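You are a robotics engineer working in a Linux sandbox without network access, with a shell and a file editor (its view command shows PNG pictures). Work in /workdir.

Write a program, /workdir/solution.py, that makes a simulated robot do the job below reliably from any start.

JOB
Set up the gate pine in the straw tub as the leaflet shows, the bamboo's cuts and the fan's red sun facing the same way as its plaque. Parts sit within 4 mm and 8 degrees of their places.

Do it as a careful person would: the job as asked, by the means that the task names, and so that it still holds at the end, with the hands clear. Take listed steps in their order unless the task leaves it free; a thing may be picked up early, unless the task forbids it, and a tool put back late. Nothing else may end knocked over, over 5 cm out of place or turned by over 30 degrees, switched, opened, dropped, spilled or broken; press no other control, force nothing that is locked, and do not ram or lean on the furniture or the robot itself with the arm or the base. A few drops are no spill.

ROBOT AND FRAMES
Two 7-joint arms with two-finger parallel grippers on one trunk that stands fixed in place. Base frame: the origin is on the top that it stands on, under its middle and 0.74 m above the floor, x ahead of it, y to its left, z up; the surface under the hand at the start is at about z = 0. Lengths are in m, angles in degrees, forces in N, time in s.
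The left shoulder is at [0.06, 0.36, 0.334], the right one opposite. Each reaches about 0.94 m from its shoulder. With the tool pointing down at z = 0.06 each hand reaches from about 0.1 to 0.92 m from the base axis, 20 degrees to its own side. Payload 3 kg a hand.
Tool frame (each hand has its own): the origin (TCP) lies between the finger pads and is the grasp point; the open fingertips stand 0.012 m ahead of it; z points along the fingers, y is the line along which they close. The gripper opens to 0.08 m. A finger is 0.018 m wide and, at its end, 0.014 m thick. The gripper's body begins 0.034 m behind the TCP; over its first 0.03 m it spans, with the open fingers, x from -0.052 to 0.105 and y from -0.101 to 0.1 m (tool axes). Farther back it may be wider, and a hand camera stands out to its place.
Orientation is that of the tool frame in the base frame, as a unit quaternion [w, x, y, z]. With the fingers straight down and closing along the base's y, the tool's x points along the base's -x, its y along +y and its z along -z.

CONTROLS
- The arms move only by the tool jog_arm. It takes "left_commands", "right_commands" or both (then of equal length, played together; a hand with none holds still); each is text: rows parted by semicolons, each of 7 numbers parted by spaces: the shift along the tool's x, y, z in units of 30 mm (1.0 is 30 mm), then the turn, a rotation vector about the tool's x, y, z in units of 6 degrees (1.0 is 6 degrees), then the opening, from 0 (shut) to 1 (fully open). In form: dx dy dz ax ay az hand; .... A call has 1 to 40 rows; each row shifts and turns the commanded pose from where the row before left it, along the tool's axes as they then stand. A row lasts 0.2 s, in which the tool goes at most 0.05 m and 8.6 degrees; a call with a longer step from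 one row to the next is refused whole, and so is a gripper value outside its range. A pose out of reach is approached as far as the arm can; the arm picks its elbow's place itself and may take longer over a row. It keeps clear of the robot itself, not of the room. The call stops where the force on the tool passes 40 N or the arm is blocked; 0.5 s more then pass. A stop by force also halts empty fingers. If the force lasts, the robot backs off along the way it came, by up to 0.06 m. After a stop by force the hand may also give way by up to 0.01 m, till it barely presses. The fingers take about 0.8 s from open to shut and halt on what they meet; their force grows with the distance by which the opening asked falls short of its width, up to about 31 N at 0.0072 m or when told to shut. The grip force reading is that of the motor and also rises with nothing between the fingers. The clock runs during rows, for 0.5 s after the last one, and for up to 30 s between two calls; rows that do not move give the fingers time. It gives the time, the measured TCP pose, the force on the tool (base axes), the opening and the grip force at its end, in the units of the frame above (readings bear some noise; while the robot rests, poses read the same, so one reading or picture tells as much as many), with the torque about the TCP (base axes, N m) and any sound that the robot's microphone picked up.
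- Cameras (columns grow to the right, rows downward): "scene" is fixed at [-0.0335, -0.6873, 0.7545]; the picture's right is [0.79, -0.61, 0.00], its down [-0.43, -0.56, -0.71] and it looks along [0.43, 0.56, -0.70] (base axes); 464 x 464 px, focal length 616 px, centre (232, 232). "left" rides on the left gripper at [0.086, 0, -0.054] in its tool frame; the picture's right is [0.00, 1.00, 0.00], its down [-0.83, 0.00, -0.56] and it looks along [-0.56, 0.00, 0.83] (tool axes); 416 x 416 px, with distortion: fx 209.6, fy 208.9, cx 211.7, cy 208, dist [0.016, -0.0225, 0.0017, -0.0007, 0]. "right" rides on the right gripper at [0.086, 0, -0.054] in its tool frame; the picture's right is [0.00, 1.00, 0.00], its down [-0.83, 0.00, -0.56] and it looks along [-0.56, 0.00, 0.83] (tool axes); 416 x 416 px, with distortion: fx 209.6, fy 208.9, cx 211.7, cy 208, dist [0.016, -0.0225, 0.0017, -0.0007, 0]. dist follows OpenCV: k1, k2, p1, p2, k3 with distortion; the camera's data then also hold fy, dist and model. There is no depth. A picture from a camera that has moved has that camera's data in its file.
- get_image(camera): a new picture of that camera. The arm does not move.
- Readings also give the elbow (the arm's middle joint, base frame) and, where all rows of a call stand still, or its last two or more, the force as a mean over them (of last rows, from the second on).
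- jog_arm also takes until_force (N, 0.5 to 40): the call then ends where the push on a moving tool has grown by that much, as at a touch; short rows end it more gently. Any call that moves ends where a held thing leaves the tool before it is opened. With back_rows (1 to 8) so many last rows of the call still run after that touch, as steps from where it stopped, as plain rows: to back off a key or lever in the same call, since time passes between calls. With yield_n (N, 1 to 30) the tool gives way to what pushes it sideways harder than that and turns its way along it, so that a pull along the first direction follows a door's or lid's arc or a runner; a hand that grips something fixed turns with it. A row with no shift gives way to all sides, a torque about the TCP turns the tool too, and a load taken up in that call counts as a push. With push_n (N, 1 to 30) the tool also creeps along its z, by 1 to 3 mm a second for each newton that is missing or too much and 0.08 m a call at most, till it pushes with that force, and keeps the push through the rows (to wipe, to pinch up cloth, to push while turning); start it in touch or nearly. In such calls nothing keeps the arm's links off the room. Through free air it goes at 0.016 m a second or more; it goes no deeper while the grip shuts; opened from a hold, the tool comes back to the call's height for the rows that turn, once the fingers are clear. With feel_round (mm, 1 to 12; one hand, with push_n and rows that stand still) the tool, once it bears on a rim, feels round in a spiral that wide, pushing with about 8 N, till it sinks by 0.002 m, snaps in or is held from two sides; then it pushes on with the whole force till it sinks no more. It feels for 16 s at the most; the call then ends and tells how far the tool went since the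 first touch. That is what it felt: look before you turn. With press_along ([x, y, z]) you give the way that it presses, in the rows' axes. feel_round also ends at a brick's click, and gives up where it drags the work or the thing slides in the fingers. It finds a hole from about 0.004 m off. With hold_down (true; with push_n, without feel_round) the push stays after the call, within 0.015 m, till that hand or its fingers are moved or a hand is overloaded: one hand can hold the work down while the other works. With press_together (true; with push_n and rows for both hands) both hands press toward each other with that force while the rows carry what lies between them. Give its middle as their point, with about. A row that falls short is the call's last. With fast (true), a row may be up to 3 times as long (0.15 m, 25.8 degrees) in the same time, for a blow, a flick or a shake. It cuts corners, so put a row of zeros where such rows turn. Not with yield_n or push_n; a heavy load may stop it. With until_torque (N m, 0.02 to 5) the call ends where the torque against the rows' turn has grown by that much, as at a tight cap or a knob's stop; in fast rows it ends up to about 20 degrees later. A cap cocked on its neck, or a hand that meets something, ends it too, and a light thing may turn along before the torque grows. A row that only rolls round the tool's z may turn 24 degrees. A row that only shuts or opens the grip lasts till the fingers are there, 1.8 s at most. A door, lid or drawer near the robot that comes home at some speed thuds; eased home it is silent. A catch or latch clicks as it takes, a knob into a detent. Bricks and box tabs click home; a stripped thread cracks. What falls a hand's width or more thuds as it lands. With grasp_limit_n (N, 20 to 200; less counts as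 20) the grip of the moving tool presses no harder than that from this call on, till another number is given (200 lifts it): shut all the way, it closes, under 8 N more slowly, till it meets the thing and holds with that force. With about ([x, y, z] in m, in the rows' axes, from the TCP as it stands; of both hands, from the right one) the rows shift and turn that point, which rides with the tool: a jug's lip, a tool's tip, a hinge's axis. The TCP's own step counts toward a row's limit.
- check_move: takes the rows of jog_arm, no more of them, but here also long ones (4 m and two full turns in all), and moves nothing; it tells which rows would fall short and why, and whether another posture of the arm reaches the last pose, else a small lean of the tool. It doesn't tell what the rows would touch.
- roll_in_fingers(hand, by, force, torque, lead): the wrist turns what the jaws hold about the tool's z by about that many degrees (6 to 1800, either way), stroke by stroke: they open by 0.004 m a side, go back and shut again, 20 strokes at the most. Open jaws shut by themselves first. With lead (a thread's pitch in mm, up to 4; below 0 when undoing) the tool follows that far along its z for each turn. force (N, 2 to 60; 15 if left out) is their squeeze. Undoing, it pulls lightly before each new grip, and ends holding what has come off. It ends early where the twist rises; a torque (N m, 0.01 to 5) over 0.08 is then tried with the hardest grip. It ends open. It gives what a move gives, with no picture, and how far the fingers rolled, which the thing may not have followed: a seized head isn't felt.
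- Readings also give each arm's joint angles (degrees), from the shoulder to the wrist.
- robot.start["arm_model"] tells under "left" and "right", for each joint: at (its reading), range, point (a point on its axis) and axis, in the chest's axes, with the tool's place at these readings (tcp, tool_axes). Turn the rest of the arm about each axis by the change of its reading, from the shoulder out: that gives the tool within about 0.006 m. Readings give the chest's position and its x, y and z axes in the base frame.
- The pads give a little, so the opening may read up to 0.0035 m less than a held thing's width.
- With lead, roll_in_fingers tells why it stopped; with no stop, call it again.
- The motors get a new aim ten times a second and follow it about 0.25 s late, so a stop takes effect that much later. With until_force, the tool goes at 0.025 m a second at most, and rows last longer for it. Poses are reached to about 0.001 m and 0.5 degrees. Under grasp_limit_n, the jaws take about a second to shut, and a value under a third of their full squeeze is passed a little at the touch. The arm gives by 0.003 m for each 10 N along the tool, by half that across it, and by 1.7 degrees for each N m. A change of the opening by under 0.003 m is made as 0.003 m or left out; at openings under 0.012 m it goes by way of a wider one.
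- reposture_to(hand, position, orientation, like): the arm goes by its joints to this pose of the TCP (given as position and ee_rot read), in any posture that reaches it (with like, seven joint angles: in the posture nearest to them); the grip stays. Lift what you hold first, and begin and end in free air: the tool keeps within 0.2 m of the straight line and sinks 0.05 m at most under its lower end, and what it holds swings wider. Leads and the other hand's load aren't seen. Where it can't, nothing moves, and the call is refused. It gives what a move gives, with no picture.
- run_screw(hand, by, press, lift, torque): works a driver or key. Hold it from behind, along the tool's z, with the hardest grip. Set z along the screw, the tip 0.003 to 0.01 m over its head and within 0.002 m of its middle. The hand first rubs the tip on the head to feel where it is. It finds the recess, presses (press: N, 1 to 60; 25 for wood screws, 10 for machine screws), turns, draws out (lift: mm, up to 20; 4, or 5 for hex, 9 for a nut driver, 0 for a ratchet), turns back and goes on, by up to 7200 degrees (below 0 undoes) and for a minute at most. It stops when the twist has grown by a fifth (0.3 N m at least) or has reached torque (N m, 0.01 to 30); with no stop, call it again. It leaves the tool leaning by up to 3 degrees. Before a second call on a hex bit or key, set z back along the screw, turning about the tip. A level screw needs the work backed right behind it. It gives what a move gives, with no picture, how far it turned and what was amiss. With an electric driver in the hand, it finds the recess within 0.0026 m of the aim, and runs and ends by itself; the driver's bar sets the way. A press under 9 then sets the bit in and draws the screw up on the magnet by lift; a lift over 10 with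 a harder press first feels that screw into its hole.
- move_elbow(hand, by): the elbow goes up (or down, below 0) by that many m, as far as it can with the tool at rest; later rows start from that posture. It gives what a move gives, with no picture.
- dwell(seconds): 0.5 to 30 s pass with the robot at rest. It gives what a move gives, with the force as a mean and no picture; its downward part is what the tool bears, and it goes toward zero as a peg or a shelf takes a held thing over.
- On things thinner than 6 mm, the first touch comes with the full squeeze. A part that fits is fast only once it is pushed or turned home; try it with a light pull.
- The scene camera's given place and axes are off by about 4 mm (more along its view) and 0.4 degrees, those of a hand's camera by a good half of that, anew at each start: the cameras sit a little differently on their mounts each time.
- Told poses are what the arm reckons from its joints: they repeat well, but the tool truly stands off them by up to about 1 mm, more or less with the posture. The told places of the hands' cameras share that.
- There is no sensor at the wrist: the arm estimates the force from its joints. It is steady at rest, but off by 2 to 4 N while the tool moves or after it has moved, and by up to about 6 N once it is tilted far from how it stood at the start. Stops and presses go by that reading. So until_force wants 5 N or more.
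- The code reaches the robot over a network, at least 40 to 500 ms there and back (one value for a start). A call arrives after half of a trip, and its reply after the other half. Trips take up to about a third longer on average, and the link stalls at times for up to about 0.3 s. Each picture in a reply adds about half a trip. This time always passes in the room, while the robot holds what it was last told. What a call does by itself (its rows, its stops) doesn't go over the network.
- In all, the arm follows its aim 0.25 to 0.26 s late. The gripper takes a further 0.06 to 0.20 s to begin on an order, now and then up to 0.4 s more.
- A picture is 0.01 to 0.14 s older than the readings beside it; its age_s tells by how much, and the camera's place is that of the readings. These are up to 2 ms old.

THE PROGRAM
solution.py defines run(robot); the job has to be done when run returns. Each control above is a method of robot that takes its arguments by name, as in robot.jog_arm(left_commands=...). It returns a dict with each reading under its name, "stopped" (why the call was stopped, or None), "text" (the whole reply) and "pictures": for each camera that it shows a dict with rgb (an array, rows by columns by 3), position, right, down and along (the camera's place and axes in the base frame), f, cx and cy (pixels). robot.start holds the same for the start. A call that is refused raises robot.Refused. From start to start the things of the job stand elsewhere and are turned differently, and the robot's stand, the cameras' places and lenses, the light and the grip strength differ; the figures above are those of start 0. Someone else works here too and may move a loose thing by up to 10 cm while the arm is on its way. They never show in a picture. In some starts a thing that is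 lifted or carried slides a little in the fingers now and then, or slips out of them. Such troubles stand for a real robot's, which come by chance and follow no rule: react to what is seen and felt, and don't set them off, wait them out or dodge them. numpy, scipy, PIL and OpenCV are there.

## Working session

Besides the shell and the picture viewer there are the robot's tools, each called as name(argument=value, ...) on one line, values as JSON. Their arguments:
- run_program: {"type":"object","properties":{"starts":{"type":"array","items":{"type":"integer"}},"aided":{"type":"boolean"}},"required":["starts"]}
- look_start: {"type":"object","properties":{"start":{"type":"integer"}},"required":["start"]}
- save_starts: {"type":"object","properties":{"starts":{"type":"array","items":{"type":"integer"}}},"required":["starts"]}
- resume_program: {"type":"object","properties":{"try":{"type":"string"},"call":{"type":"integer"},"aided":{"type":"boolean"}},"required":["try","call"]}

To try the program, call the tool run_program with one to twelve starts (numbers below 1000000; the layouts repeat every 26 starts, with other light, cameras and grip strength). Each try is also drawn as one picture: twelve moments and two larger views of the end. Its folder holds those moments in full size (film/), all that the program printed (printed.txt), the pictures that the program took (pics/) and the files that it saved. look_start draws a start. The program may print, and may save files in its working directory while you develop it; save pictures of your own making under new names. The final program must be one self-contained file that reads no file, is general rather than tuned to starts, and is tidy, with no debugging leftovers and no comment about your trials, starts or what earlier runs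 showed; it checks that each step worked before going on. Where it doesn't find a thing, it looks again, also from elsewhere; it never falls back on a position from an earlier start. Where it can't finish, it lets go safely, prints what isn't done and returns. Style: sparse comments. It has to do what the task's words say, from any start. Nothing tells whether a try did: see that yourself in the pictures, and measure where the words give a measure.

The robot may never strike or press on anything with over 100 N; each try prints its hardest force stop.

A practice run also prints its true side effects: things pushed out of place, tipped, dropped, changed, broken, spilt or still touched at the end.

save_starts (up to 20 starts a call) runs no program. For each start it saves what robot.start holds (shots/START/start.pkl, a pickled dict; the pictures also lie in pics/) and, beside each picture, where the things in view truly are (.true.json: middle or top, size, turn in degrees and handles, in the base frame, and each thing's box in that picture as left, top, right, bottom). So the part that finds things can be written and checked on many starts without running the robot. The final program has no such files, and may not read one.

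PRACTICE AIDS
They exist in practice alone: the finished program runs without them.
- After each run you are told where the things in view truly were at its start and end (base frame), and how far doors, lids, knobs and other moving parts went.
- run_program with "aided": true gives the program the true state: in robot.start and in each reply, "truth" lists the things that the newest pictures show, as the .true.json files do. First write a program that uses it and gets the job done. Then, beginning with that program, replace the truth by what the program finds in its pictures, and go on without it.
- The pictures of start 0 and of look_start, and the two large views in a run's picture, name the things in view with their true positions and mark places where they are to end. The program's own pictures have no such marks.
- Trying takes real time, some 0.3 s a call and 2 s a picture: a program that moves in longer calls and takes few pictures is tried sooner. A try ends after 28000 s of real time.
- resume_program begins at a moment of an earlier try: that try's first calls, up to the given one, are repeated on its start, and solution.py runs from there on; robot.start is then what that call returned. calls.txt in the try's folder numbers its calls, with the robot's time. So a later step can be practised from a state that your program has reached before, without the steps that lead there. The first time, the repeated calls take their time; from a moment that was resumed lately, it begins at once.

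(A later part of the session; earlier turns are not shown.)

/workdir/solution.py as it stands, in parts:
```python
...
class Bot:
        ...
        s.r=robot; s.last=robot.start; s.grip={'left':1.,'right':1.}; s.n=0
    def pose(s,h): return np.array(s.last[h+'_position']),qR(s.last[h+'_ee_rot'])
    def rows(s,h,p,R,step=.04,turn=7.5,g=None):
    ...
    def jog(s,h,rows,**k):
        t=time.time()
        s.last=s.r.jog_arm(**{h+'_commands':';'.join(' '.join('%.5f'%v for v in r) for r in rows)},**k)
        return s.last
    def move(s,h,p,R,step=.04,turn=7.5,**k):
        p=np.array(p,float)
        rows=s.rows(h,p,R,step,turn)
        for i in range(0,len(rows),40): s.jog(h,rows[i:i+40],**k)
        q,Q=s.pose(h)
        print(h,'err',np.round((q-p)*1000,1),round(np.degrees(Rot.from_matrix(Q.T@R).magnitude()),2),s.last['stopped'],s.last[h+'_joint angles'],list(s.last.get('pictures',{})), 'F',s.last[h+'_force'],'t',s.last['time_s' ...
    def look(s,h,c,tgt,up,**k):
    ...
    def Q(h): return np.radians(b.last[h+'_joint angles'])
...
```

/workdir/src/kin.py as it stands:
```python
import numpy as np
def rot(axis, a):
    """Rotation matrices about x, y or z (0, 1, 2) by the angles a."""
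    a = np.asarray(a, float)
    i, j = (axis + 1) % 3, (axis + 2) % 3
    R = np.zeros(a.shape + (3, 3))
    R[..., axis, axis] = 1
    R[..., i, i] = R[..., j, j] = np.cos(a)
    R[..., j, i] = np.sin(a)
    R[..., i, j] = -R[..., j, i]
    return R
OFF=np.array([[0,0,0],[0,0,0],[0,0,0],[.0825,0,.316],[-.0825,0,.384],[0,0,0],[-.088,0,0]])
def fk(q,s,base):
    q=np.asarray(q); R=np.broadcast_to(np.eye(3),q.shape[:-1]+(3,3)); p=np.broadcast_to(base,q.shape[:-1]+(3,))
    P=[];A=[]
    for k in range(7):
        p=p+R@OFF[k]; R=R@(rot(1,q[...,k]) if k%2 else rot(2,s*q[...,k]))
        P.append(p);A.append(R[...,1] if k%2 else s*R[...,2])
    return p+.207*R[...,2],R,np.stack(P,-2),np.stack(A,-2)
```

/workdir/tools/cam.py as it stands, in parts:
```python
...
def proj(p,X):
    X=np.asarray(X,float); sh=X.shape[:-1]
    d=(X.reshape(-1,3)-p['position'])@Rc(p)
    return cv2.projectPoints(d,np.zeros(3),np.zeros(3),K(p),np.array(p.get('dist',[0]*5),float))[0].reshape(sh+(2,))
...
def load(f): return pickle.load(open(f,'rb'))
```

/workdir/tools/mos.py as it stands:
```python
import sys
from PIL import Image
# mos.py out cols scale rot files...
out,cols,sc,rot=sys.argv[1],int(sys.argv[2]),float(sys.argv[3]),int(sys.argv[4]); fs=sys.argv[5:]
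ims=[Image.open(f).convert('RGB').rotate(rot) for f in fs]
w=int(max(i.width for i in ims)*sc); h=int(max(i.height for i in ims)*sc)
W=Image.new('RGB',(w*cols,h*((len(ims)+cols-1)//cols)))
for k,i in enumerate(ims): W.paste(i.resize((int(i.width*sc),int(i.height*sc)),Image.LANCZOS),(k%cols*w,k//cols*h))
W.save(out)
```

View /workdir/view/a.png

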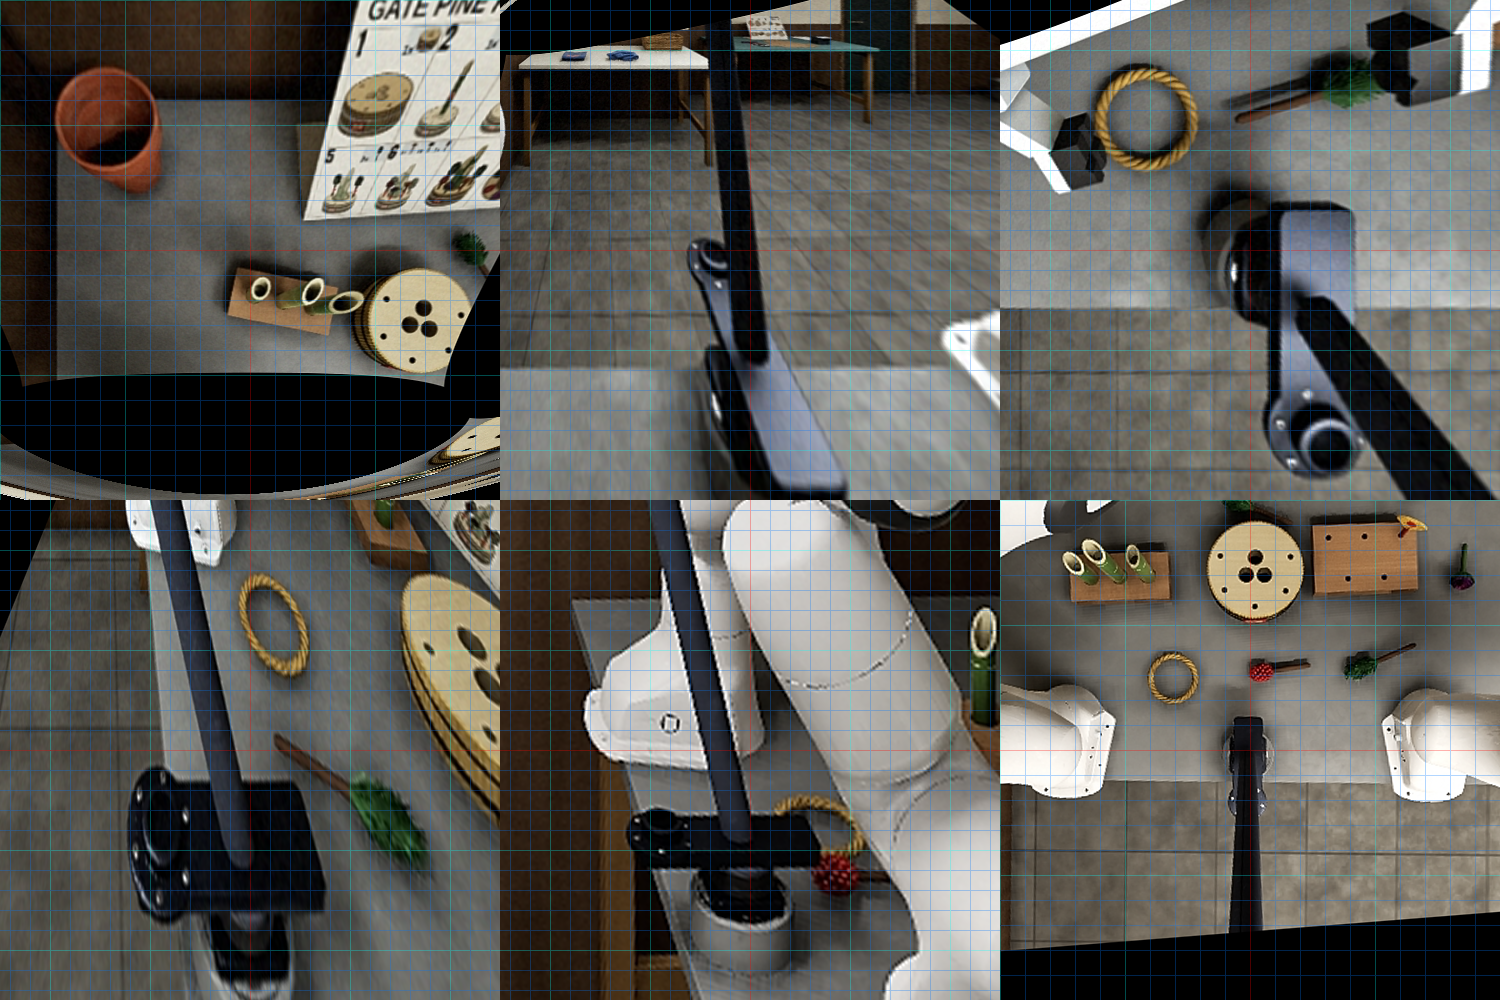

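```bash
cd /workdir
rm src/kin.py
cat > src/a_geom.py <<'E'
"""Sets up the gate pine: poles, rope ring, pine sprigs, then fan, cabbage and berries."""
import itertools
from collections import namedtuple

import cv2
import numpy as np
from scipy.optimize import least_squares
from scipy.spatial.transform import Rotation

RNG = np.random.default_rng(1)
DEG = np.pi / 180
X, Y, Z = np.eye(3)


class Trouble(Exception):
    """A step did not work out."""


# ---------------------------------------------------------------- geometry

def unit(v):
    return v / (np.linalg.norm(v, axis=-1, keepdims=True) + 1e-12)


def length(v):
    return np.linalg.norm(v, axis=-1)


def rot(axis, angle):
    angle = np.asarray(angle, float)
    i, j = (axis + 1) % 3, (axis + 2) % 3
    R = np.zeros(angle.shape + (3, 3))
    R[..., axis, axis] = 1
    R[..., i, i] = R[..., j, j] = np.cos(angle)
    R[..., j, i] = np.sin(angle)
    R[..., i, j] = -R[..., j, i]
    return R


def pose(p=(0, 0, 0), R=np.eye(3)):
    p = np.asarray(p, float)
    T = np.zeros(np.broadcast_shapes(p.shape[:-1], R.shape[:-2]) + (4, 4))
    T[..., :3, :3], T[..., :3, 3], T[..., 3, 3] = R, p, 1
    return T


def spin(angle):
    return pose(R=rot(2, angle))


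def place(T):
    return T[..., :3, 3]


def axes(T):
    return T[..., :3, :3]


def flip(R):
    return np.swapaxes(R, -1, -2)


def inverse(T):
    return pose(-(flip(axes(T)) @ place(T)[..., None])[..., 0], flip(axes(T)))


def apply(T, points):
    return points @ flip(axes(T)) + place(T)[..., None, :]


def shifted(T, by):
    return pose(place(T) + by, axes(T))


def to_matrix(vector):
    return Rotation.from_rotvec(vector.reshape(-1, 3)).as_matrix().reshape(vector.shape + (3,))


def to_vector(R):
    return Rotation.from_matrix(R.reshape(-1, 3, 3)).as_rotvec().reshape(R.shape[:-1])


def angle_between(a, b):
    return np.arccos(np.clip((unit(a) * unit(b)).sum(-1), -1, 1))


def heading(T):
    return np.arctan2(T[..., 1, 0], T[..., 0, 0])


def wrap(angle):
    return (angle + np.pi) % (2 * np.pi) - np.pi


def between(A, B, step, turn):
    """Poses from just after A to B."""
    d, w = place(B) - place(A), to_vector(axes(B) @ axes(A).T)
    n = int(max(length(d) / step, length(w) / turn)) + 1
    t = np.arange(1, n + 1)[:, None] / n
    return pose(place(A) + t * d, to_matrix(t * w) @ axes(A))


def circle(radius, z=0.0, n=36):
    a = np.arange(n) * 2 * np.pi / n
    return np.c_[radius * np.cos(a), radius * np.sin(a), np.full(n, z)]


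def product(*ranges):
    return np.array(list(itertools.product(*ranges)), float)


# A solid is a box, or with a radius a cylinder along its z.
Solid = namedtuple("Solid", "pose half radius")


def box(xs, ys, zs, frame=np.eye(4)):
    span = np.array([xs, ys, zs], float)
    return Solid(frame @ pose(span.mean(1)), np.ptp(span, axis=1) / 2, 0.0)


def rod(a, b, radius):
    a, b = np.array(a, float), np.array(b, float)
    z = unit(b - a)
    x = unit(np.cross(np.eye(3)[np.argmin(abs(z))], z))
    return Solid(pose((a + b) / 2, np.c_[x, np.cross(z, x), z]),
                 np.array([radius, radius, length(b - a) / 2]), radius)


def column(radius, low, high):
    return rod((0, 0, low), (0, 0, high), radius)


def moved(T, solids):
    return [s._replace(pose=T @ s.pose) for s in solids]


def balls_of(solids):
    """Rows of centre and radius that fill the solids."""
    out = []
    for s in solids:
        if s.radius:
            r = s.radius
            reach = max(s.half[2] - 0.7 * r, 0)
            centres = np.linspace(-reach, reach, int(np.ceil(2 * reach / max(0.8 * r, 0.012))) + 1)[:, None] * Z
        else:
            r = s.half.min() * (0.15 if s.half.min() < 0.008 else 0.35)
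            counts = np.ceil(2 * (s.half - r) / max(2.6 * r, 0.011)).astype(int) + 1
            grid = product(*[np.linspace(-1, 1, n) for n in counts])
            centres = grid[abs(grid).max(1) > 0.999] * (s.half - r)
        out.append(np.c_[apply(s.pose, centres), np.full(len(centres), r)])
    return np.vstack(out)


def distance(points, solids, far=0.1):
    """Signed distance of each point to the nearest solid, cut off at far."""
    flat = np.ascontiguousarray(points.reshape(-1, 3).T, np.float32)
    out = np.full(flat.shape[1], far, np.float32)
    if not out.size:
        return out.reshape(points.shape[:-1])
    low, high = flat.min(1), flat.max(1)
    for s in solids:
        centre, reach = place(s.pose), abs(axes(s.pose)) @ s.half + far
        a, b = (centre - reach).astype(np.float32), (centre + reach).astype(np.float32)
        if (a > high).any() or (b < low).any():
            continue
        near = np.flatnonzero((flat[2] < b[2]) & (flat[2] > a[2]) & (flat[1] < b[1])
                              & (flat[1] > a[1]) & (flat[0] < b[0]) & (flat[0] > a[0]))
        q = abs(axes(s.pose).T @ (flat[:, near] - centre[:, None]))
        if s.radius:
            q = np.array([np.hypot(q[0], q[1]) - s.radius, q[2] - s.half[2]])
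        else:
            q -= s.half[:, None]
        d = np.sqrt((np.maximum(q, 0) ** 2).sum(0)) + np.minimum(q.max(0), 0)
        out[near] = np.minimum(out[near], d)
    return out.reshape(points.shape[:-1])


def gap(T, balls, solids):
    """Least room between balls that ride on the poses T and the solids."""
    return (distance(apply(T, balls[:, :3]), solids) - balls[:, 3]).min(-1)


E
cat > src/b_arm.py <<'E'
# ---------------------------------------------------------------- the arms

JOINT_OFFSETS = np.array([[0, 0, 0], [0, 0, 0], [0, 0, 0], [0.0825, 0, 0.316],
                          [-0.0825, 0, 0.384], [0, 0, 0], [-0.088, 0, 0]])
WRIST_TO_TCP = 0.207
JOINT_WEIGHTS = np.array([1.0, 1.0, 0.8, 0.8, 0.5, 0.5, 0.3])
REST = np.array([0, -55, 0, 125, 0, 100, 0]) * DEG
OPEN = 0.08
PALM = [box((-0.024, 0.024), (-0.102, 0.102), (-0.1, -0.033)),
        box((-0.053, -0.02), (-0.018, 0.018), (-0.087, -0.04)),
        rod((0.093, 0, -0.092), (0.093, 0, -0.046), 0.021),
        rod((0.02, 0, -0.098), (0.085, 0, -0.072), 0.012)]
WRIST = [column(0.047, -0.285, -0.09), rod((0, -0.09, -0.125), (0, 0.09, -0.125), 0.032)]


def fingers(width):
    pads = [box((-0.009, 0.009), (s * width / 2, s * (width / 2 + 0.014)), (-0.008, 0.012)) for s in (-1, 1)]
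    backs = [rod((0, s * (width / 2 + 0.008), -0.006), (0, s * (width / 2 + 0.016), -0.04), 0.0115)
             for s in (-1, 1)]
    return pads + backs


def hand_balls(width):
    return balls_of(fingers(width) + PALM + WRIST)


class Arm:
    """Kinematics, shape and last known state of one arm."""

    def __init__(self, name, start):
        model = start["arm_model"][name]
        self.name = name
        self.side = side = 1 if name == "right" else -1
        self.shoulder = np.array(start["chest position"]) + model["point"][0]
        self.limits = np.array(model["range"]).T * DEG
        self.links = {
            0: [rod((0, -0.11, 0), (0, 0.11, 0), 0.068)],
            2: [rod((0, 0, 0.03), (0, 0, 0.24), 0.066), rod((0, 0, 0.2), (0.0825, 0, 0.316), 0.064)],
            3: [rod((0, -0.115, 0), (0, 0.115, 0), 0.062), rod((0, 0, 0), (-0.0825, 0, 0.11), 0.064)],
            4: [rod((0, 0, -0.3), (0, 0, -0.17), 0.06), rod((0, side * 0.04, -0.2), (0, side * 0.08, 0), 0.045),
                rod((0, -side * 0.05, 0), (0, side * 0.13, 0), 0.056)],
            5: [rod((0, 0, 0), (-0.1, 0, 0), 0.052)]}
        self.link_balls = {k: balls_of(solids) for k, solids in self.links.items()}
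        foot = pose(self.shoulder * [1, 1, 0])
        self.base = moved(foot, [column(0.072, 0, 0.16), column(0.068, 0.16, 0.34),
                                 box((-0.155, 0.025), (-0.095, 0.095), (0, 0.03)),
                                 box((-0.15, 0), (-0.07, 0.07), (0, 0.12))])
        self.held = None
        self.grip = np.eye(4)
        self.opening = 1.0
        self.eye = np.eye(4)
        self.read(start)

    def read(self, reply):
        w, x, y, z = reply[self.name + "_ee_rot"]
        self.tool = pose(reply[self.name + "_position"], Rotation.from_quat([x, y, z, w]).as_matrix())
        self.q = np.array(reply[self.name + "_joint angles"]) * DEG
        self.width = reply[self.name + "_gripper_width"]
        self.force = np.array(reply[self.name + "_force"])

    def frames(self, q):
        """The seven link frames and the tool's."""
        T, out = pose(self.shoulder), []
        for k, offset in enumerate(JOINT_OFFSETS):
            T = T @ pose(offset, rot(1, q[..., k]) if k % 2 else rot(2, self.side * q[..., k]))
            out.append(T)
        return out + [T @ pose(WRIST_TO_TCP * Z)]

    def solids(self, q=None, width=None):
        F = self.frames(self.q if q is None else q)
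        hand = fingers(self.width if width is None else width) + PALM + WRIST
        return moved(F[7], hand) + [s for k, link in self.links.items() for s in moved(F[k], link)]

    def slack(self, q):
        """How far the joints are from their ends and the elbow from being stretched."""
        ends = np.minimum(q - self.limits[0], self.limits[1] - q).min(-1)
        return np.minimum(ends, q[..., 3] - 35 * DEG)

    def postures(self, tools, step=9 * DEG):
        """Postures that reach the tool poses, and for each the index of its pose."""
        last = np.arange(self.limits[0, 6] + 10 * DEG, self.limits[1, 6] - 8 * DEG, step)
        index = np.repeat(np.arange(len(tools)), len(last))
        q7 = np.tile(last, len(tools))
        R6 = axes(tools)[index] @ rot(2, -self.side * q7)
        d = place(tools)[index] - WRIST_TO_TCP * R6[..., 2] - R6 @ JOINT_OFFSETS[6] - self.shoulder
        upper, fore = JOINT_OFFSETS[3], JOINT_OFFSETS[4]
        with np.errstate(invalid="ignore"):
            cosine = (length(d) ** 2 - upper @ upper - fore @ fore) / (2 * length(upper) * length(fore))
            q4 = np.arccos(cosine) + angle_between(upper, fore)
            d4, d6 = rot(1, -q4) @ upper + fore, np.einsum("nij,ni->nj", R6, d)
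            swing = np.arccos(d4[:, 2] / np.hypot(d6[:, 0], d6[:, 2]))
        out = []
        for wrist, shoulder in product((1, -1), (1, -1)):
            q6 = wrap(wrist * swing - np.arctan2(d6[:, 0], d6[:, 2]))
            d5 = np.einsum("nij,nj->ni", rot(1, q6), d6)
            q5 = wrap(np.arctan2(0, d4[:, 0]) - np.arctan2(d5[:, 1], d5[:, 0]))
            R3 = R6 @ rot(1, -q6) @ rot(2, -q5) @ rot(1, -q4)
            q1 = np.arctan2(shoulder * R3[:, 1, 2], shoulder * R3[:, 0, 2])
            q2 = shoulder * np.arccos(np.clip(R3[:, 2, 2], -1, 1))
            q3 = np.arctan2(shoulder * R3[:, 2, 1], -shoulder * R3[:, 2, 0])
            out.append(np.c_[self.side * q1, q2, self.side * q3, q4, self.side * q5, q6, q7])
        q, index = np.vstack(out), np.tile(index, 4)
        good = (self.slack(q) > 5 * DEG) & (abs(q[:, 0]) < 120 * DEG) & (abs(q[:, 2]) < 125 * DEG)
        return q[good], index[good]

    def jacobian(self, q):
        F = self.frames(q)
        turn = np.stack([T[..., :3, 1] if k % 2 else self.side * T[..., :3, 2] for k, T in enumerate(F[:7])], -2)
        lever = place(F[7])[..., None, :] - np.stack([place(T) for T in F[:7]], -2)
        return F[7], flip(np.concatenate([np.cross(turn, lever), turn], -1))

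    def follow(self, q, tools):
        """The postures through which the arm jogs along the tool poses, and whether it keeps up."""
        out, good = [], np.ones(q.shape[:-1], bool)
        for goal in tools:
            for _ in range(2):
                T, J = self.jacobian(q)
                error = np.concatenate([place(goal) - place(T), to_vector(axes(goal) @ flip(axes(T)))], -1)
                q = q + (flip(J) @ np.linalg.solve(J @ flip(J) + 1e-5 * np.eye(6), error[..., None]))[..., 0]
            good &= (length(error) < 0.006) & (self.slack(q) > 3 * DEG)
            out.append(q)
        return np.array(out), good

    def ease(self, q):
        """From 0 to 1: how freely the tool can move on from these postures."""
        J = self.jacobian(q)[1]
        least = np.sqrt(np.maximum(np.linalg.eigvalsh(J @ flip(J))[..., 0], 0))
        return np.clip(np.minimum(least / 0.1, self.slack(q) / (20 * DEG)), 0, 1)

    def link_room(self, q, solids):
        F = self.frames(q)
        rooms = [gap(F[k], self.link_balls[k], solids) for k in (2, 3, 4, 5)]
        return np.min(rooms, axis=0)

    def own_room(self, q, balls):
        """Room between what rides on the tool and the arm's own links."""
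        F = self.frames(q)
        rooms = [gap(F[7], balls, self.base)] + [gap(F[k], self.link_balls[k], self.base) for k in (4, 5)]
        rooms += [gap(inverse(F[k]) @ F[7], balls, self.links[k]) for k in (0, 2, 3)]
        rooms += [gap(inverse(F[0]) @ F[k], self.link_balls[k], self.links[0]) for k in (4, 5)]
        front = balls[balls[:, 2] > -0.1]
        rooms.append(gap(inverse(F[4]) @ F[7], front, self.links[4]) + 0.01)
        return np.min(rooms, axis=0)

    def room(self, q, balls, solids):
        """Least room of the whole arm; the links have to keep a little more than the hand."""
        links = self.link_room(q, solids) - 0.008
        return np.minimum.reduce([gap(self.frames(q)[7], balls, solids), links, self.own_room(q, balls)])


def joint_distance(a, b):
    return length((a - b) * JOINT_WEIGHTS)


def joint_path(arm, start, goal, balls, solids, margin=0.03):
    """Corners of a clear path in joint space, or None."""
    ends = np.array([start, goal])
    tight = arm.room(ends, balls, solids) - 0.002

    def free_share(a, b):
        t = np.linspace(0, 1, int(joint_distance(a, b) / 0.03) + 2)
        q = a + t[:, None] * (b - a)
        need = np.minimum(margin, (tight + 0.04 * joint_distance(q[:, None], ends)).min(1))
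        blocked = np.flatnonzero(arm.room(q, balls, solids) < need)
        return t[max(blocked[0] - 2, 0)] if len(blocked) else 1.0

    def grow(tree, target):
        nodes, parents = tree
        near = int(np.argmin(joint_distance(np.array(nodes), target)))
        share = free_share(nodes[near], target)
        if share > 0:
            nodes.append(nodes[near] + share * (target - nodes[near]))
            parents.append(near)
        return share

    def branch(tree):
        out, k = [], len(tree[0]) - 1
        while k >= 0:
            out.append(tree[0][k])
            k = tree[1][k]
        return out

    if free_share(start, goal) == 1:
        return [goal]
    trees = ([start], [-1]), ([goal], [-1])
    for n in range(600):
        one, other = trees[n % 2], trees[1 - n % 2]
        mix = RNG.dirichlet([1, 1, 1]) @ np.array([start, goal, REST])
        target = mix + RNG.normal(size=7) * min(0.15 + n * 0.01, 1.0)
        target = np.clip(target, arm.limits[0] + 0.15, arm.limits[1] - 0.15)
        if grow(one, target) > 0 and grow(other, one[0][-1]) == 1:
            path = branch(trees[0])[::-1] + branch(trees[1])[1:]
            out, k = [], 0
            while k < len(path) - 1:
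                k = next((j for j in range(len(path) - 1, k + 1, -1) if free_share(path[k], path[j]) == 1), k + 1)
                out.append(path[k])
            return out
    return None


E
cat > /tmp/t.py <<'E'
import sys,time; sys.path.insert(0,'tools')
exec(open('src/a_geom.py').read()+open('src/b_arm.py').read())
import cam
from PIL import Image
ims=[]
for s in (8,13,9,22):
    d=cam.load(f'shots/{s}/start.pkl'); p=d['pictures']['scene']; k=1.5
    im=cv2.resize(p['rgb'],None,fx=k,fy=k); o=im.copy()
    for h in ('left','right'):
        a=Arm(h,d); B=balls_of(a.solids()+a.base)
        uv=cam.proj(p,B[:,:3]); z=(B[:,:3]-p['position'])@p['along']
        m=np.zeros(im.shape[:2],'u1')
        for (u,v),r in zip(uv,B[:,3]*p['f']/z):
            if r>0 and abs(u)<3000: cv2.circle(m,(int(u*k),int(v*k)),int(r*k+1),1,-1)
        cv2.drawContours(im,cv2.findContours(m,cv2.RETR_LIST,cv2.CHAIN_APPROX_NONE)[0],-1,(255,0,0) if h=='left' else (0,0,255),1)
    ims.append(im)
Image.fromarray(np.vstack([np.hstack(ims[:2]),np.hstack(ims[2:])])).save('view/a.png')
print(len(hand_balls(.03)),sum(len(b) for b in a.link_balls.values()))
for h in ('left','right'):
    a=Arm(h,d); q=RNG.uniform(a.limits[0],a.limits[1],(500,7)); T=a.frames(q)[7]
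    t=time.time(); Q,i=a.postures(T); print(len(Q),len(set(i)),abs(a.frames(Q)[7]-T[i]).max(),time.time()-t)
    t=time.time(); r=a.room(Q[:2000],hand_balls(.03),Arm('left',d).solids()); print(time.time()-t, a.own_room(np.array([REST,a.q]),hand_balls(.08)),place(a.frames(REST)[7]),a.ease(np.array([REST,a.q])))
E
python3 /tmp/t.py
```

```text
216 30
5995 428 3.89338561390673e-12 0.0594480037689209
0.10300397872924805 [0.04 0.04] [0.30370157 0.3601     0.60301641] [1. 1.]
6072 431 3.9012126862303376e-12 0.040836334228515625
0.08793473243713379 [0.04 0.04] [ 0.30370157 -0.3599      0.60301641] [1. 1.]
```

View /workdir/view/a.png

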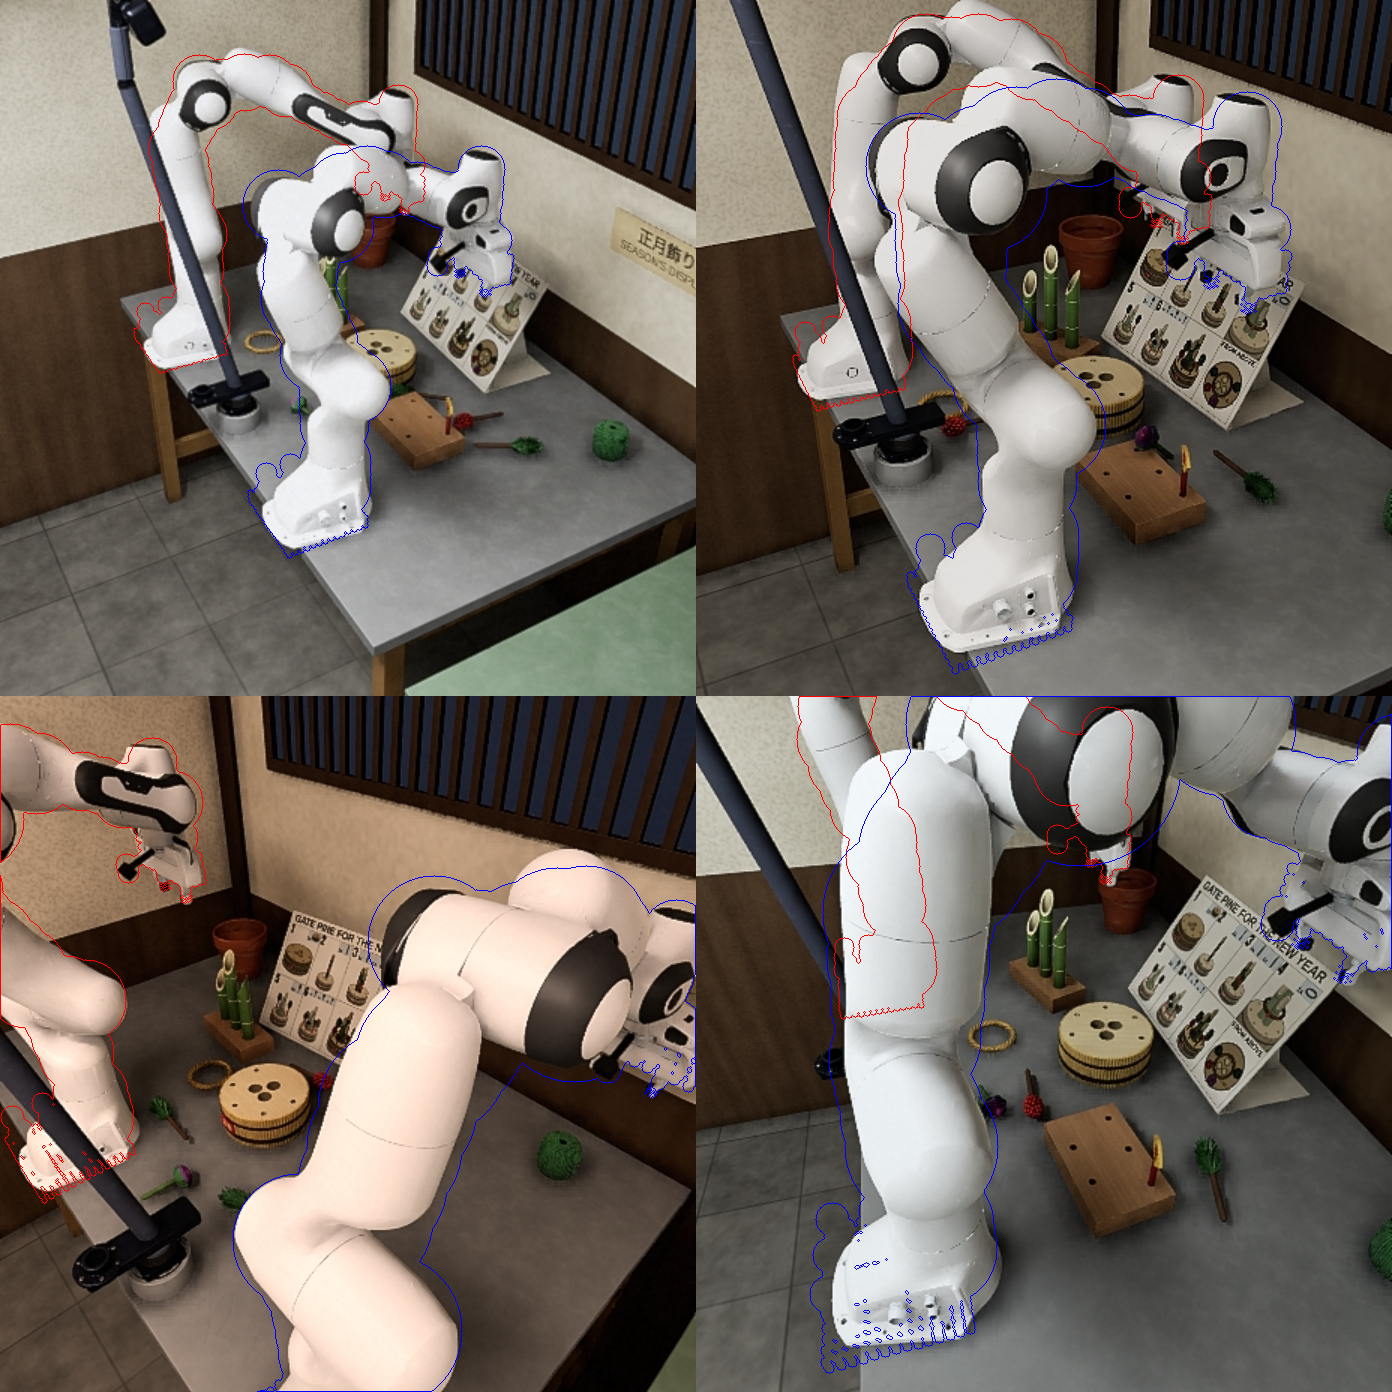

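```bash
cd /workdir; python3 - <<'E'
s=open('src/b_arm.py').read()
s=s.replace("rod((0, 0, 0.03), (0, 0, 0.24), 0.066)","rod((0, 0, 0.03), (0, 0, 0.28), 0.066)")
s=s.replace("rod((0, 0, 0), (-0.0825, 0, 0.11), 0.064)]","rod((0, 0, 0), (-0.0825, 0, 0.11), 0.064),\n                rod((-0.0825, 0, 0.02), (-0.0825, 0, 0.13), 0.06)]")
open('src/b_arm.py','w').write(s)
E
cat > src/c_things.py <<'E'
# ---------------------------------------------------------------- the things

TUB_TOP = 0.075
POLE_RADIUS, CUT_HEIGHT = 0.014, 0.048
STEM_RADIUS = 0.005
RING_RADIUS, ROPE_RADIUS = 0.045, 0.006
BIG_HOLE, SMALL_HOLE = 0.0148, 0.0058
POLES = {"tall pole": 0.235, "medium pole": 0.2, "short pole": 0.165}
# Stem length, whole length, radius of the head.
SPRIGS = {"pine": (0.083, 0.155, 0.019), "berry": (0.075, 0.122, 0.018), "cabbage": (0.065, 0.096, 0.022)}
FAN_STEM, FAN_LENGTH = 0.082, 0.125
# In the tub's frame, with the plaque towards -y.
HOLES = {"tall pole": np.array([0, 0.022, TUB_TOP]),
         "medium pole": np.array([-0.017, -0.011, TUB_TOP]),
         "short pole": np.array([0.017, -0.011, TUB_TOP])}
HOLES.update({name: rot(2, a * DEG) @ [0.07, 0, TUB_TOP] for name, a in
              (("left pine", 160), ("right pine", 20), ("fan", -35), ("cabbage", -90), ("berry", -145))})
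POLE_STAND_HOLES = np.array([[0.055, 0, 0.008], [0, 0, 0.008], [-0.055, 0, 0.008]])
SPRIG_STAND_HOLES = np.array([[0.07, 0.04, 0.006], [0, 0.04, 0.006], [-0.07, 0.04, 0.006],
                              [0.035, -0.04, 0.006], [-0.035, -0.04, 0.006]])
LEAFLET_FACE = pose((0, -0.0965, 0), rot(0, 60 * DEG))

TABLE = box((-0.1, 1), (-1, 1), (-0.2, 0))
WALLS = [box((0.755, 1.5), (-1.5, 1.5), (0, 2)), box((-1, 1), (0.695, 1.5), (0, 2))]
POST = [column(0.052, 0, 0.08), box((-0.125, 0.076), (-0.034, 0.034), (0.065, 0.125)),
        rod((-0.012, 0, 0.11), (-0.19, 0, 1.0), 0.022), box((-0.25, -0.03), (-0.07, 0.07), (0.9, 1.15))]
UNSEEN = box((0.12, 0.8), (-0.65, 0.7), (0, 0.27))


def solids_of(kind):
    if kind in POLES:
        tall = POLES[kind]
        return [column(POLE_RADIUS, 0, tall - CUT_HEIGHT / 2),
                rod((0, 0.005, tall - CUT_HEIGHT / 2 - 0.01), (0, 0.005, tall - 0.01), 0.011),
                rod((0, 0.008, tall - 0.015), (0, 0.008, tall), 0.006)]
    if kind in SPRIGS:
        stem, whole, radius = SPRIGS[kind]
        return [column(STEM_RADIUS, 0, stem), column(radius, stem + 0.001, whole)]
    if kind == "ring":
        rope = circle(RING_RADIUS + 0.0005, n=16)
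        return [rod(a, b, ROPE_RADIUS + 0.0005) for a, b in zip(rope, np.roll(rope, 1, 0))]
    return {"fan": [column(STEM_RADIUS, 0, FAN_STEM + 0.005),
                    box((-0.016, 0.016), (-0.002, 0.002), (FAN_STEM + 0.005, FAN_LENGTH)),
                    box((-0.03, 0.03), (-0.002, 0.002), (FAN_STEM + 0.018, FAN_LENGTH - 0.003))],
            "tub": [column(0.088, 0, TUB_TOP)],
            "pole stand": [box((-0.095, 0.095), (-0.045, 0.045), (0, 0.04))],
            "sprig stand": [box((-0.1, 0.1), (-0.065, 0.065), (0, 0.042))],
            "leaflet": [box((-0.213, 0.213), (0, 0.31), (-0.12, 0.004), LEAFLET_FACE)],
            "pot": [column(0.082, 0, 0.143)],
            "twine": [column(0.039, 0, 0.073)]}[kind]


class Thing:
    """Something on the table; its pose is None until it is found."""

    def __init__(self, kind, where=None):
        self.kind, self.pose = kind, where
        self.shape = solids_of(kind)
        self.balls = balls_of(self.shape)
        self.hole = None

    def solids(self):
        return [] if self.pose is None else moved(self.pose, self.shape)


E
cat > src/e_cell.py <<'E'
# ---------------------------------------------------------------- moving and looking

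CAMERA = pose((0.086, 0, -0.054), np.c_[Y, unit(np.array([-0.827, 0, -0.562])), unit(np.array([-0.562, 0, 0.827]))])


def aimed(at, target, roll):
    """Tool poses that put the hand's camera at a place and the target a little above its picture's middle."""
    along = unit(target - at)
    level = unit(np.cross(along, X) + 1e-6 * Y)
    R = np.stack([level, np.cross(along, level), along], -1) @ rot(2, roll) @ rot(0, -6 * DEG)
    return pose(at, R) @ inverse(CAMERA)


class Cell:
    """The robot, what it knows of the table, and safe moves among those things."""

    def __init__(self, robot):
        self.robot = robot
        self.left, self.right = self.arms = [Arm(name, robot.start) for name in ("left", "right")]
        self.things = []
        scene = robot.start["pictures"]["scene"]["position"]
        self.fixed = [TABLE, rod(scene - 0.03 * Z, scene + 0.08 * Z, 0.05)] + WALLS + POST
        self.unknown = [UNSEEN]

    def other(self, arm):
        return self.right if arm is self.left else self.left

    def obstacles(self, arm, skip=(), partner=True):
        other = self.other(arm)
        skip = list(skip) + [arm.held] + ([] if partner else [other.held])
        out = self.fixed + self.unknown + other.base + (other.solids() if partner else [])
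        return out + [s for thing in self.things if thing not in skip for s in thing.solids()]

    def carried(self, arm):
        """The balls of the hand and of what it holds."""
        if not arm.held:
            return hand_balls(arm.width)
        return np.vstack([hand_balls(arm.width), balls_of(moved(inverse(arm.grip), arm.held.shape))])

    def note(self, reply):
        for arm in self.arms:
            arm.read(reply)
            if arm.held:
                arm.held.pose = arm.tool @ inverse(arm.grip)
        return reply["stopped"]

    def jog(self, arm, tools, step=0.02, turn=5 * DEG, **options):
        """Straight moves through the tool poses; gives the reason if the arm was stopped."""
        rows, last = [], arm.tool
        for goal in tools:
            for T in between(last, goal, step, turn):
                D = inverse(last) @ T
                rows.append([*place(D) / 0.03, *to_vector(axes(D)) / (6 * DEG), arm.opening])
                last = T
        for k in range(0, len(rows), 40):
            text = ";".join(" ".join(f"{v:.4f}" for v in row) for row in rows[k:k + 40])
            stopped = self.note(self.robot.jog_arm(**{arm.name + "_commands": text}, **options))
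            if stopped:
                return stopped
        return None

    def set_fingers(self, arm, width, **options):
        arm.opening = float(np.clip(width / OPEN, 0, 1))
        return self.jog(arm, [arm.tool] * 2, **options)

    def hop(self, arm, q):
        T = arm.frames(q)[7]
        x, y, z, w = Rotation.from_matrix(axes(T)).as_quat().tolist()
        try:
            reply = self.robot.reposture_to(hand=arm.name, position=place(T).tolist(),
                                            orientation=[w, x, y, z], like=(q / DEG).tolist())
        except self.robot.Refused as refusal:
            raise Trouble(f"the {arm.name} arm refused a move: {refusal}")
        stopped = self.note(reply)
        if stopped or length(place(arm.tool) - place(T)) > 0.01:
            raise Trouble(f"the {arm.name} arm was stopped on its way: {stopped}")

    def hops(self, arm, start, goal):
        """Splits a joint move until the tool stays near the straight line in each piece."""
        t = np.linspace(0, 1, 15)[:, None]
        p = place(arm.frames(start + t * (goal - start))[7])
        stray, sink = length(p - (p[0] + t * (p[-1] - p[0]))).max(), min(p[0, 2], p[-1, 2]) - p[:, 2].min()
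        if stray < 0.12 and sink < 0.025 and abs(goal - start).max() < 170 * DEG:
            return [goal]
        middle = (start + goal) / 2
        return self.hops(arm, start, middle) + self.hops(arm, middle, goal)

    def travel(self, arm, goal):
        if joint_distance(arm.q, goal) < 0.01:
            return
        balls = self.carried(arm)
        path = joint_path(arm, arm.q, goal, balls, self.obstacles(arm))
        if path is None:
            raise Trouble(f"no clear way for the {arm.name} arm")
        for a, b in zip([arm.q] + path, path):
            for q in self.hops(arm, a, b):
                self.hop(arm, q)

    def rest(self, arm):
        if joint_distance(arm.q, REST) > 0.15:
            self.travel(arm, REST)

    def nearest_posture(self, arm, tools, cost=0.0, margin=0.03):
        """Of the postures with room to spare at these tool poses, the one that is cheapest to go to."""
        solids, balls = self.obstacles(arm), self.carried(arm)
        keep = np.flatnonzero(gap(tools, balls, solids) > margin)
        q, index = arm.postures(tools[keep], 14 * DEG)
        price = np.broadcast_to(cost, len(tools))[keep[index]] + joint_distance(q, arm.q) \
            + 0.4 * joint_distance(q, REST) + 2 * (1 - arm.ease(q))
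        order = np.argsort(price)
        for k in range(0, len(order), 150):
            some = order[k:k + 150]
            good = np.flatnonzero(arm.room(q[some], balls, solids) > margin * 0.8)
            if len(good):
                return q[some[good[0]]], price[some[good[0]]]
        return None, np.inf

    def in_sight(self, eyes, points, solids):
        """For each eye, the share of the points that nothing hides."""
        way = eyes[:, None] - points
        reach = np.minimum(np.arange(0.012, 0.3, 0.008), length(way)[..., None] - 0.01)
        ray = points[:, None] + unit(way)[:, :, None] * reach[..., None]
        return (distance(ray, solids, 0.004).min(-1) > 0.002).mean(-1)

    def view(self, arm, points, reach, heights=(45, 60, 75), avoid=(), skip=(), extra=None):
        """A posture from which the arm's camera sees the points, from another side than the places to avoid."""
        target = points.mean(0)
        up, around, far = product(heights, range(0, 360, 20), (reach, reach * 1.35)).T
        eyes = target + far[:, None] * (rot(2, around * DEG) @ rot(1, -up * DEG) @ X)
        cost = 12 * (1 - self.in_sight(eyes, points, self.obstacles(arm, skip))) + 2 * (far / reach - 1)
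        for before in avoid:
            apart = np.sin(angle_between(eyes - target, before - target))
            cost += 12 * np.maximum(0.7 - apart, 0)
        if extra:
            cost += extra(eyes)
        best = np.argsort(cost)[:50]
        pick, roll = product(best, range(0, 360, 30)).T
        pick = pick.astype(int)
        return self.nearest_posture(arm, aimed(eyes[pick], target, roll * DEG), cost[pick])

    def snap(self, arm):
        return self.robot.get_image(camera=arm.name)["pictures"][arm.name]


E
cat > tools/truth.py <<'E'
KINDS={'straw tub':'tub','tall bamboo pole':'tall pole','medium bamboo pole':'medium pole','short bamboo pole':'short pole','straw rope ring':'ring','pine sprig':'pine','berry sprig':'berry','ornamental cabbage':'cabbage','gold fan':'fan','leaflet':'leaflet','sprig stand':'sprig stand','pole stand':'pole stand','clay flower pot':'pot','twine ball':'twine'}
def true_pose(t):
    k=KINDS[t['name']]; R=rot(2,t['yaw']*DEG)@rot(0,t['tilt']*DEG); c=np.array(t['centre'],float)
    off={'tub':[0,.003,-.0375],'ring':[0,0,0]}.get(k,[0,0,-t['size'][2]/2])
    return k,pose(c+R@off,R)
def merge_truth(old,new):
    out=list(old)
    for t in new or []:
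        if t['name'] not in KINDS: continue
        same=[o for o in out if o['name']==t['name']]
        if t['name']=='pine sprig':
            same=[o for o in same if np.linalg.norm(np.array(o['centre'])-t['centre'])<.03]
        out=[o for o in out if not any(o is s for s in same)]+[t]
    return out
E
cat > tools/collect.py <<'E'
import pickle
def run(robot):
    c=Cell(robot); truth=[merge_truth([],robot.start['truth'])]; log=[]
    def snap(arm,tag):
        r=robot.get_image(camera=arm.name); truth[0]=merge_truth(truth[0],r.get('truth'))
        log.append(dict(tag=tag,arm=arm.name,pic=r['pictures'][arm.name],truth=list(truth[0]),tool=arm.tool,q={a.name:a.q for a in c.arms},width=arm.width))
        return log[-1]['pic']
    for a in c.arms: c.jog(a,[shifted(a.tool,[-.03,0,max(.4-a.tool[2,3],0)])],step=.04)
    for a in c.arms: c.rest(a)
    for a in c.arms:
        s=-a.side
        for at,to in (((.3,.2*s,.48),(.22,.17*s,0)),((.5,.33*s,.48),(.44,.33*s,0)),((.52,.06*s,.48),(.46,.04*s,0))):
            q,_=c.nearest_posture(a,aimed(np.array([at]*3),np.array(to),np.array([-15,0,15])*DEG+np.pi),np.array([.3,0,.3]))
            c.travel(a,q); snap(a,'survey')
        c.rest(a)
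    c.things=[Thing(*true_pose(t)) for t in truth[0]]; c.unknown=[]
    print([t.kind for t in c.things])
    tub=[t for t in c.things if t.kind=='tub'][0]
    for a in c.arms:
        seen=[]
        for k in range(3):
            q,_=c.view(a,apply(tub.pose,np.array(list(HOLES.values()))),.19,(55,70),seen,[tub]); c.travel(a,q); seen.append(snap(a,'tub')['position'])
        for t in c.things:
            if t.kind in('tall pole','ring','pine','berry','cabbage','fan') and (t.pose[1,3]>0)==(a is c.left):
                seen=[]
                pts=apply(t.pose,t.balls[::2,:3])
                if t.kind=='tall pole': pts=pts[-6:]
                if t.kind=='fan': pts=pts[pts[:,2]>.06]
                for k in range(2):
                    q,_=c.view(a,pts,.17,(30,45,60,75),seen,[t]); c.travel(a,q); seen.append(snap(a,t.kind)['position'])
        c.rest(a)
    pickle.dump(dict(log=log,start=robot.start),open('data.pkl','wb'))
E
cat src/a_geom.py src/b_arm.py src/c_things.py src/e_cell.py tools/truth.py tools/collect.py > solution.py
```

```text
(no output)
```

run_program(starts=[30], aided=true)

```text
start 30: the program crashed; ended at 3 s after 2 calls; force stops 0; side effects: none; picture: runs/007_start30/film.png
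truly, at the start (base frame, m): straw tub middle [0.356, 0.016, 0.038], turned -102.0 degrees; tall bamboo pole middle [0.394, 0.246, 0.125], turned -67.0 degrees; medium bamboo pole middle [0.383, 0.192, 0.108], turned -142.0 degrees; short bamboo pole middle [0.405, 0.3, 0.09], turned -82.0 degrees; straw rope ring middle [0.13, 0.106, 0.007], turned -10.0 degrees; pine sprig middle [0.153, -0.051, 0.019], turned 17.0 degrees; pine sprig middle [0.461, -0.142, 0.019], turned 122.0 degrees; berry sprig middle [0.195, -0.393, 0.04], turned -53.0 degrees; ornamental cabbage middle [0.486, -0.268, 0.014], turned -117.0 degrees; gold fan middle [0.307, -0.338, 0.069], turned -113.0 degrees; leaflet middle [0.666, -0.004, 0.133], turned -86.0 degrees; sprig stand middle [0.265, -0.27, 0.021], turned -88.0 degrees; pole stand middle [0.394, 0.246, 0.02], turned -102.0 degrees; clay flower pot middle [0.66, 0.53, 0.07], turned -90.0 degrees; twine ball middle [0.66, -0.51, 0.035], turned -90.0 degrees
truly, at the end (base frame, m): straw tub middle [0.356, 0.016, 0.038], turned -102.0 degrees; tall bamboo pole middle [0.394, 0.246, 0.125], turned -67.0 degrees; medium bamboo pole middle [0.383, 0.192, 0.108], turned -142.0 degrees; short bamboo pole middle [0.405, 0.3, 0.09], turned -82.0 degrees; straw rope ring middle [0.13, 0.106, 0.007], turned -10.0 degrees; pine sprig middle [0.153, -0.051, 0.019], turned 17.0 degrees; pine sprig middle [0.461, -0.142, 0.019], turned 122.0 degrees; berry sprig middle [0.195, -0.393, 0.04], turned -53.0 degrees; ornamental cabbage middle [0.486, -0.268, 0.014], turned -117.0 degrees; gold fan middle [0.307, -0.338, 0.069], turned -113.0 degrees; leaflet middle [0.666, -0.004, 0.133], turned -86.0 degrees; sprig stand middle [0.265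, -0.27, 0.021], turned -88.0 degrees
Traceback (most recent call last):
  File "solution.py", line 615, in run
    for a in c.arms: c.rest(a)
                     ~~~~~~^^^
  File "solution.py", line 549, in rest
    self.travel(arm, REST)
    ~~~~~~~~~~~^^^^^^^^^^^
  File "solution.py", line 542, in travel
    raise Trouble(f"no clear way for the {arm.name} arm")
<run_path>.Trouble: no clear way for the left arm
```

```bash
cd /workdir; R=$(ls -d runs/* | tail -1); python3 tools/mos.py view/a.png 6 0.6 0 $(ls $R/pics/*t.png | tail -n +3)
```

```text
Traceback (most recent call last):
  File "/workdir/tools/mos.py", line 6, in <module>
    w=int(max(i.width for i in ims)*sc); h=int(max(i.height for i in ims)*sc)
          ~~~^^^^^^^^^^^^^^^^^^^^^^
ValueError: max() iterable argument is empty
```

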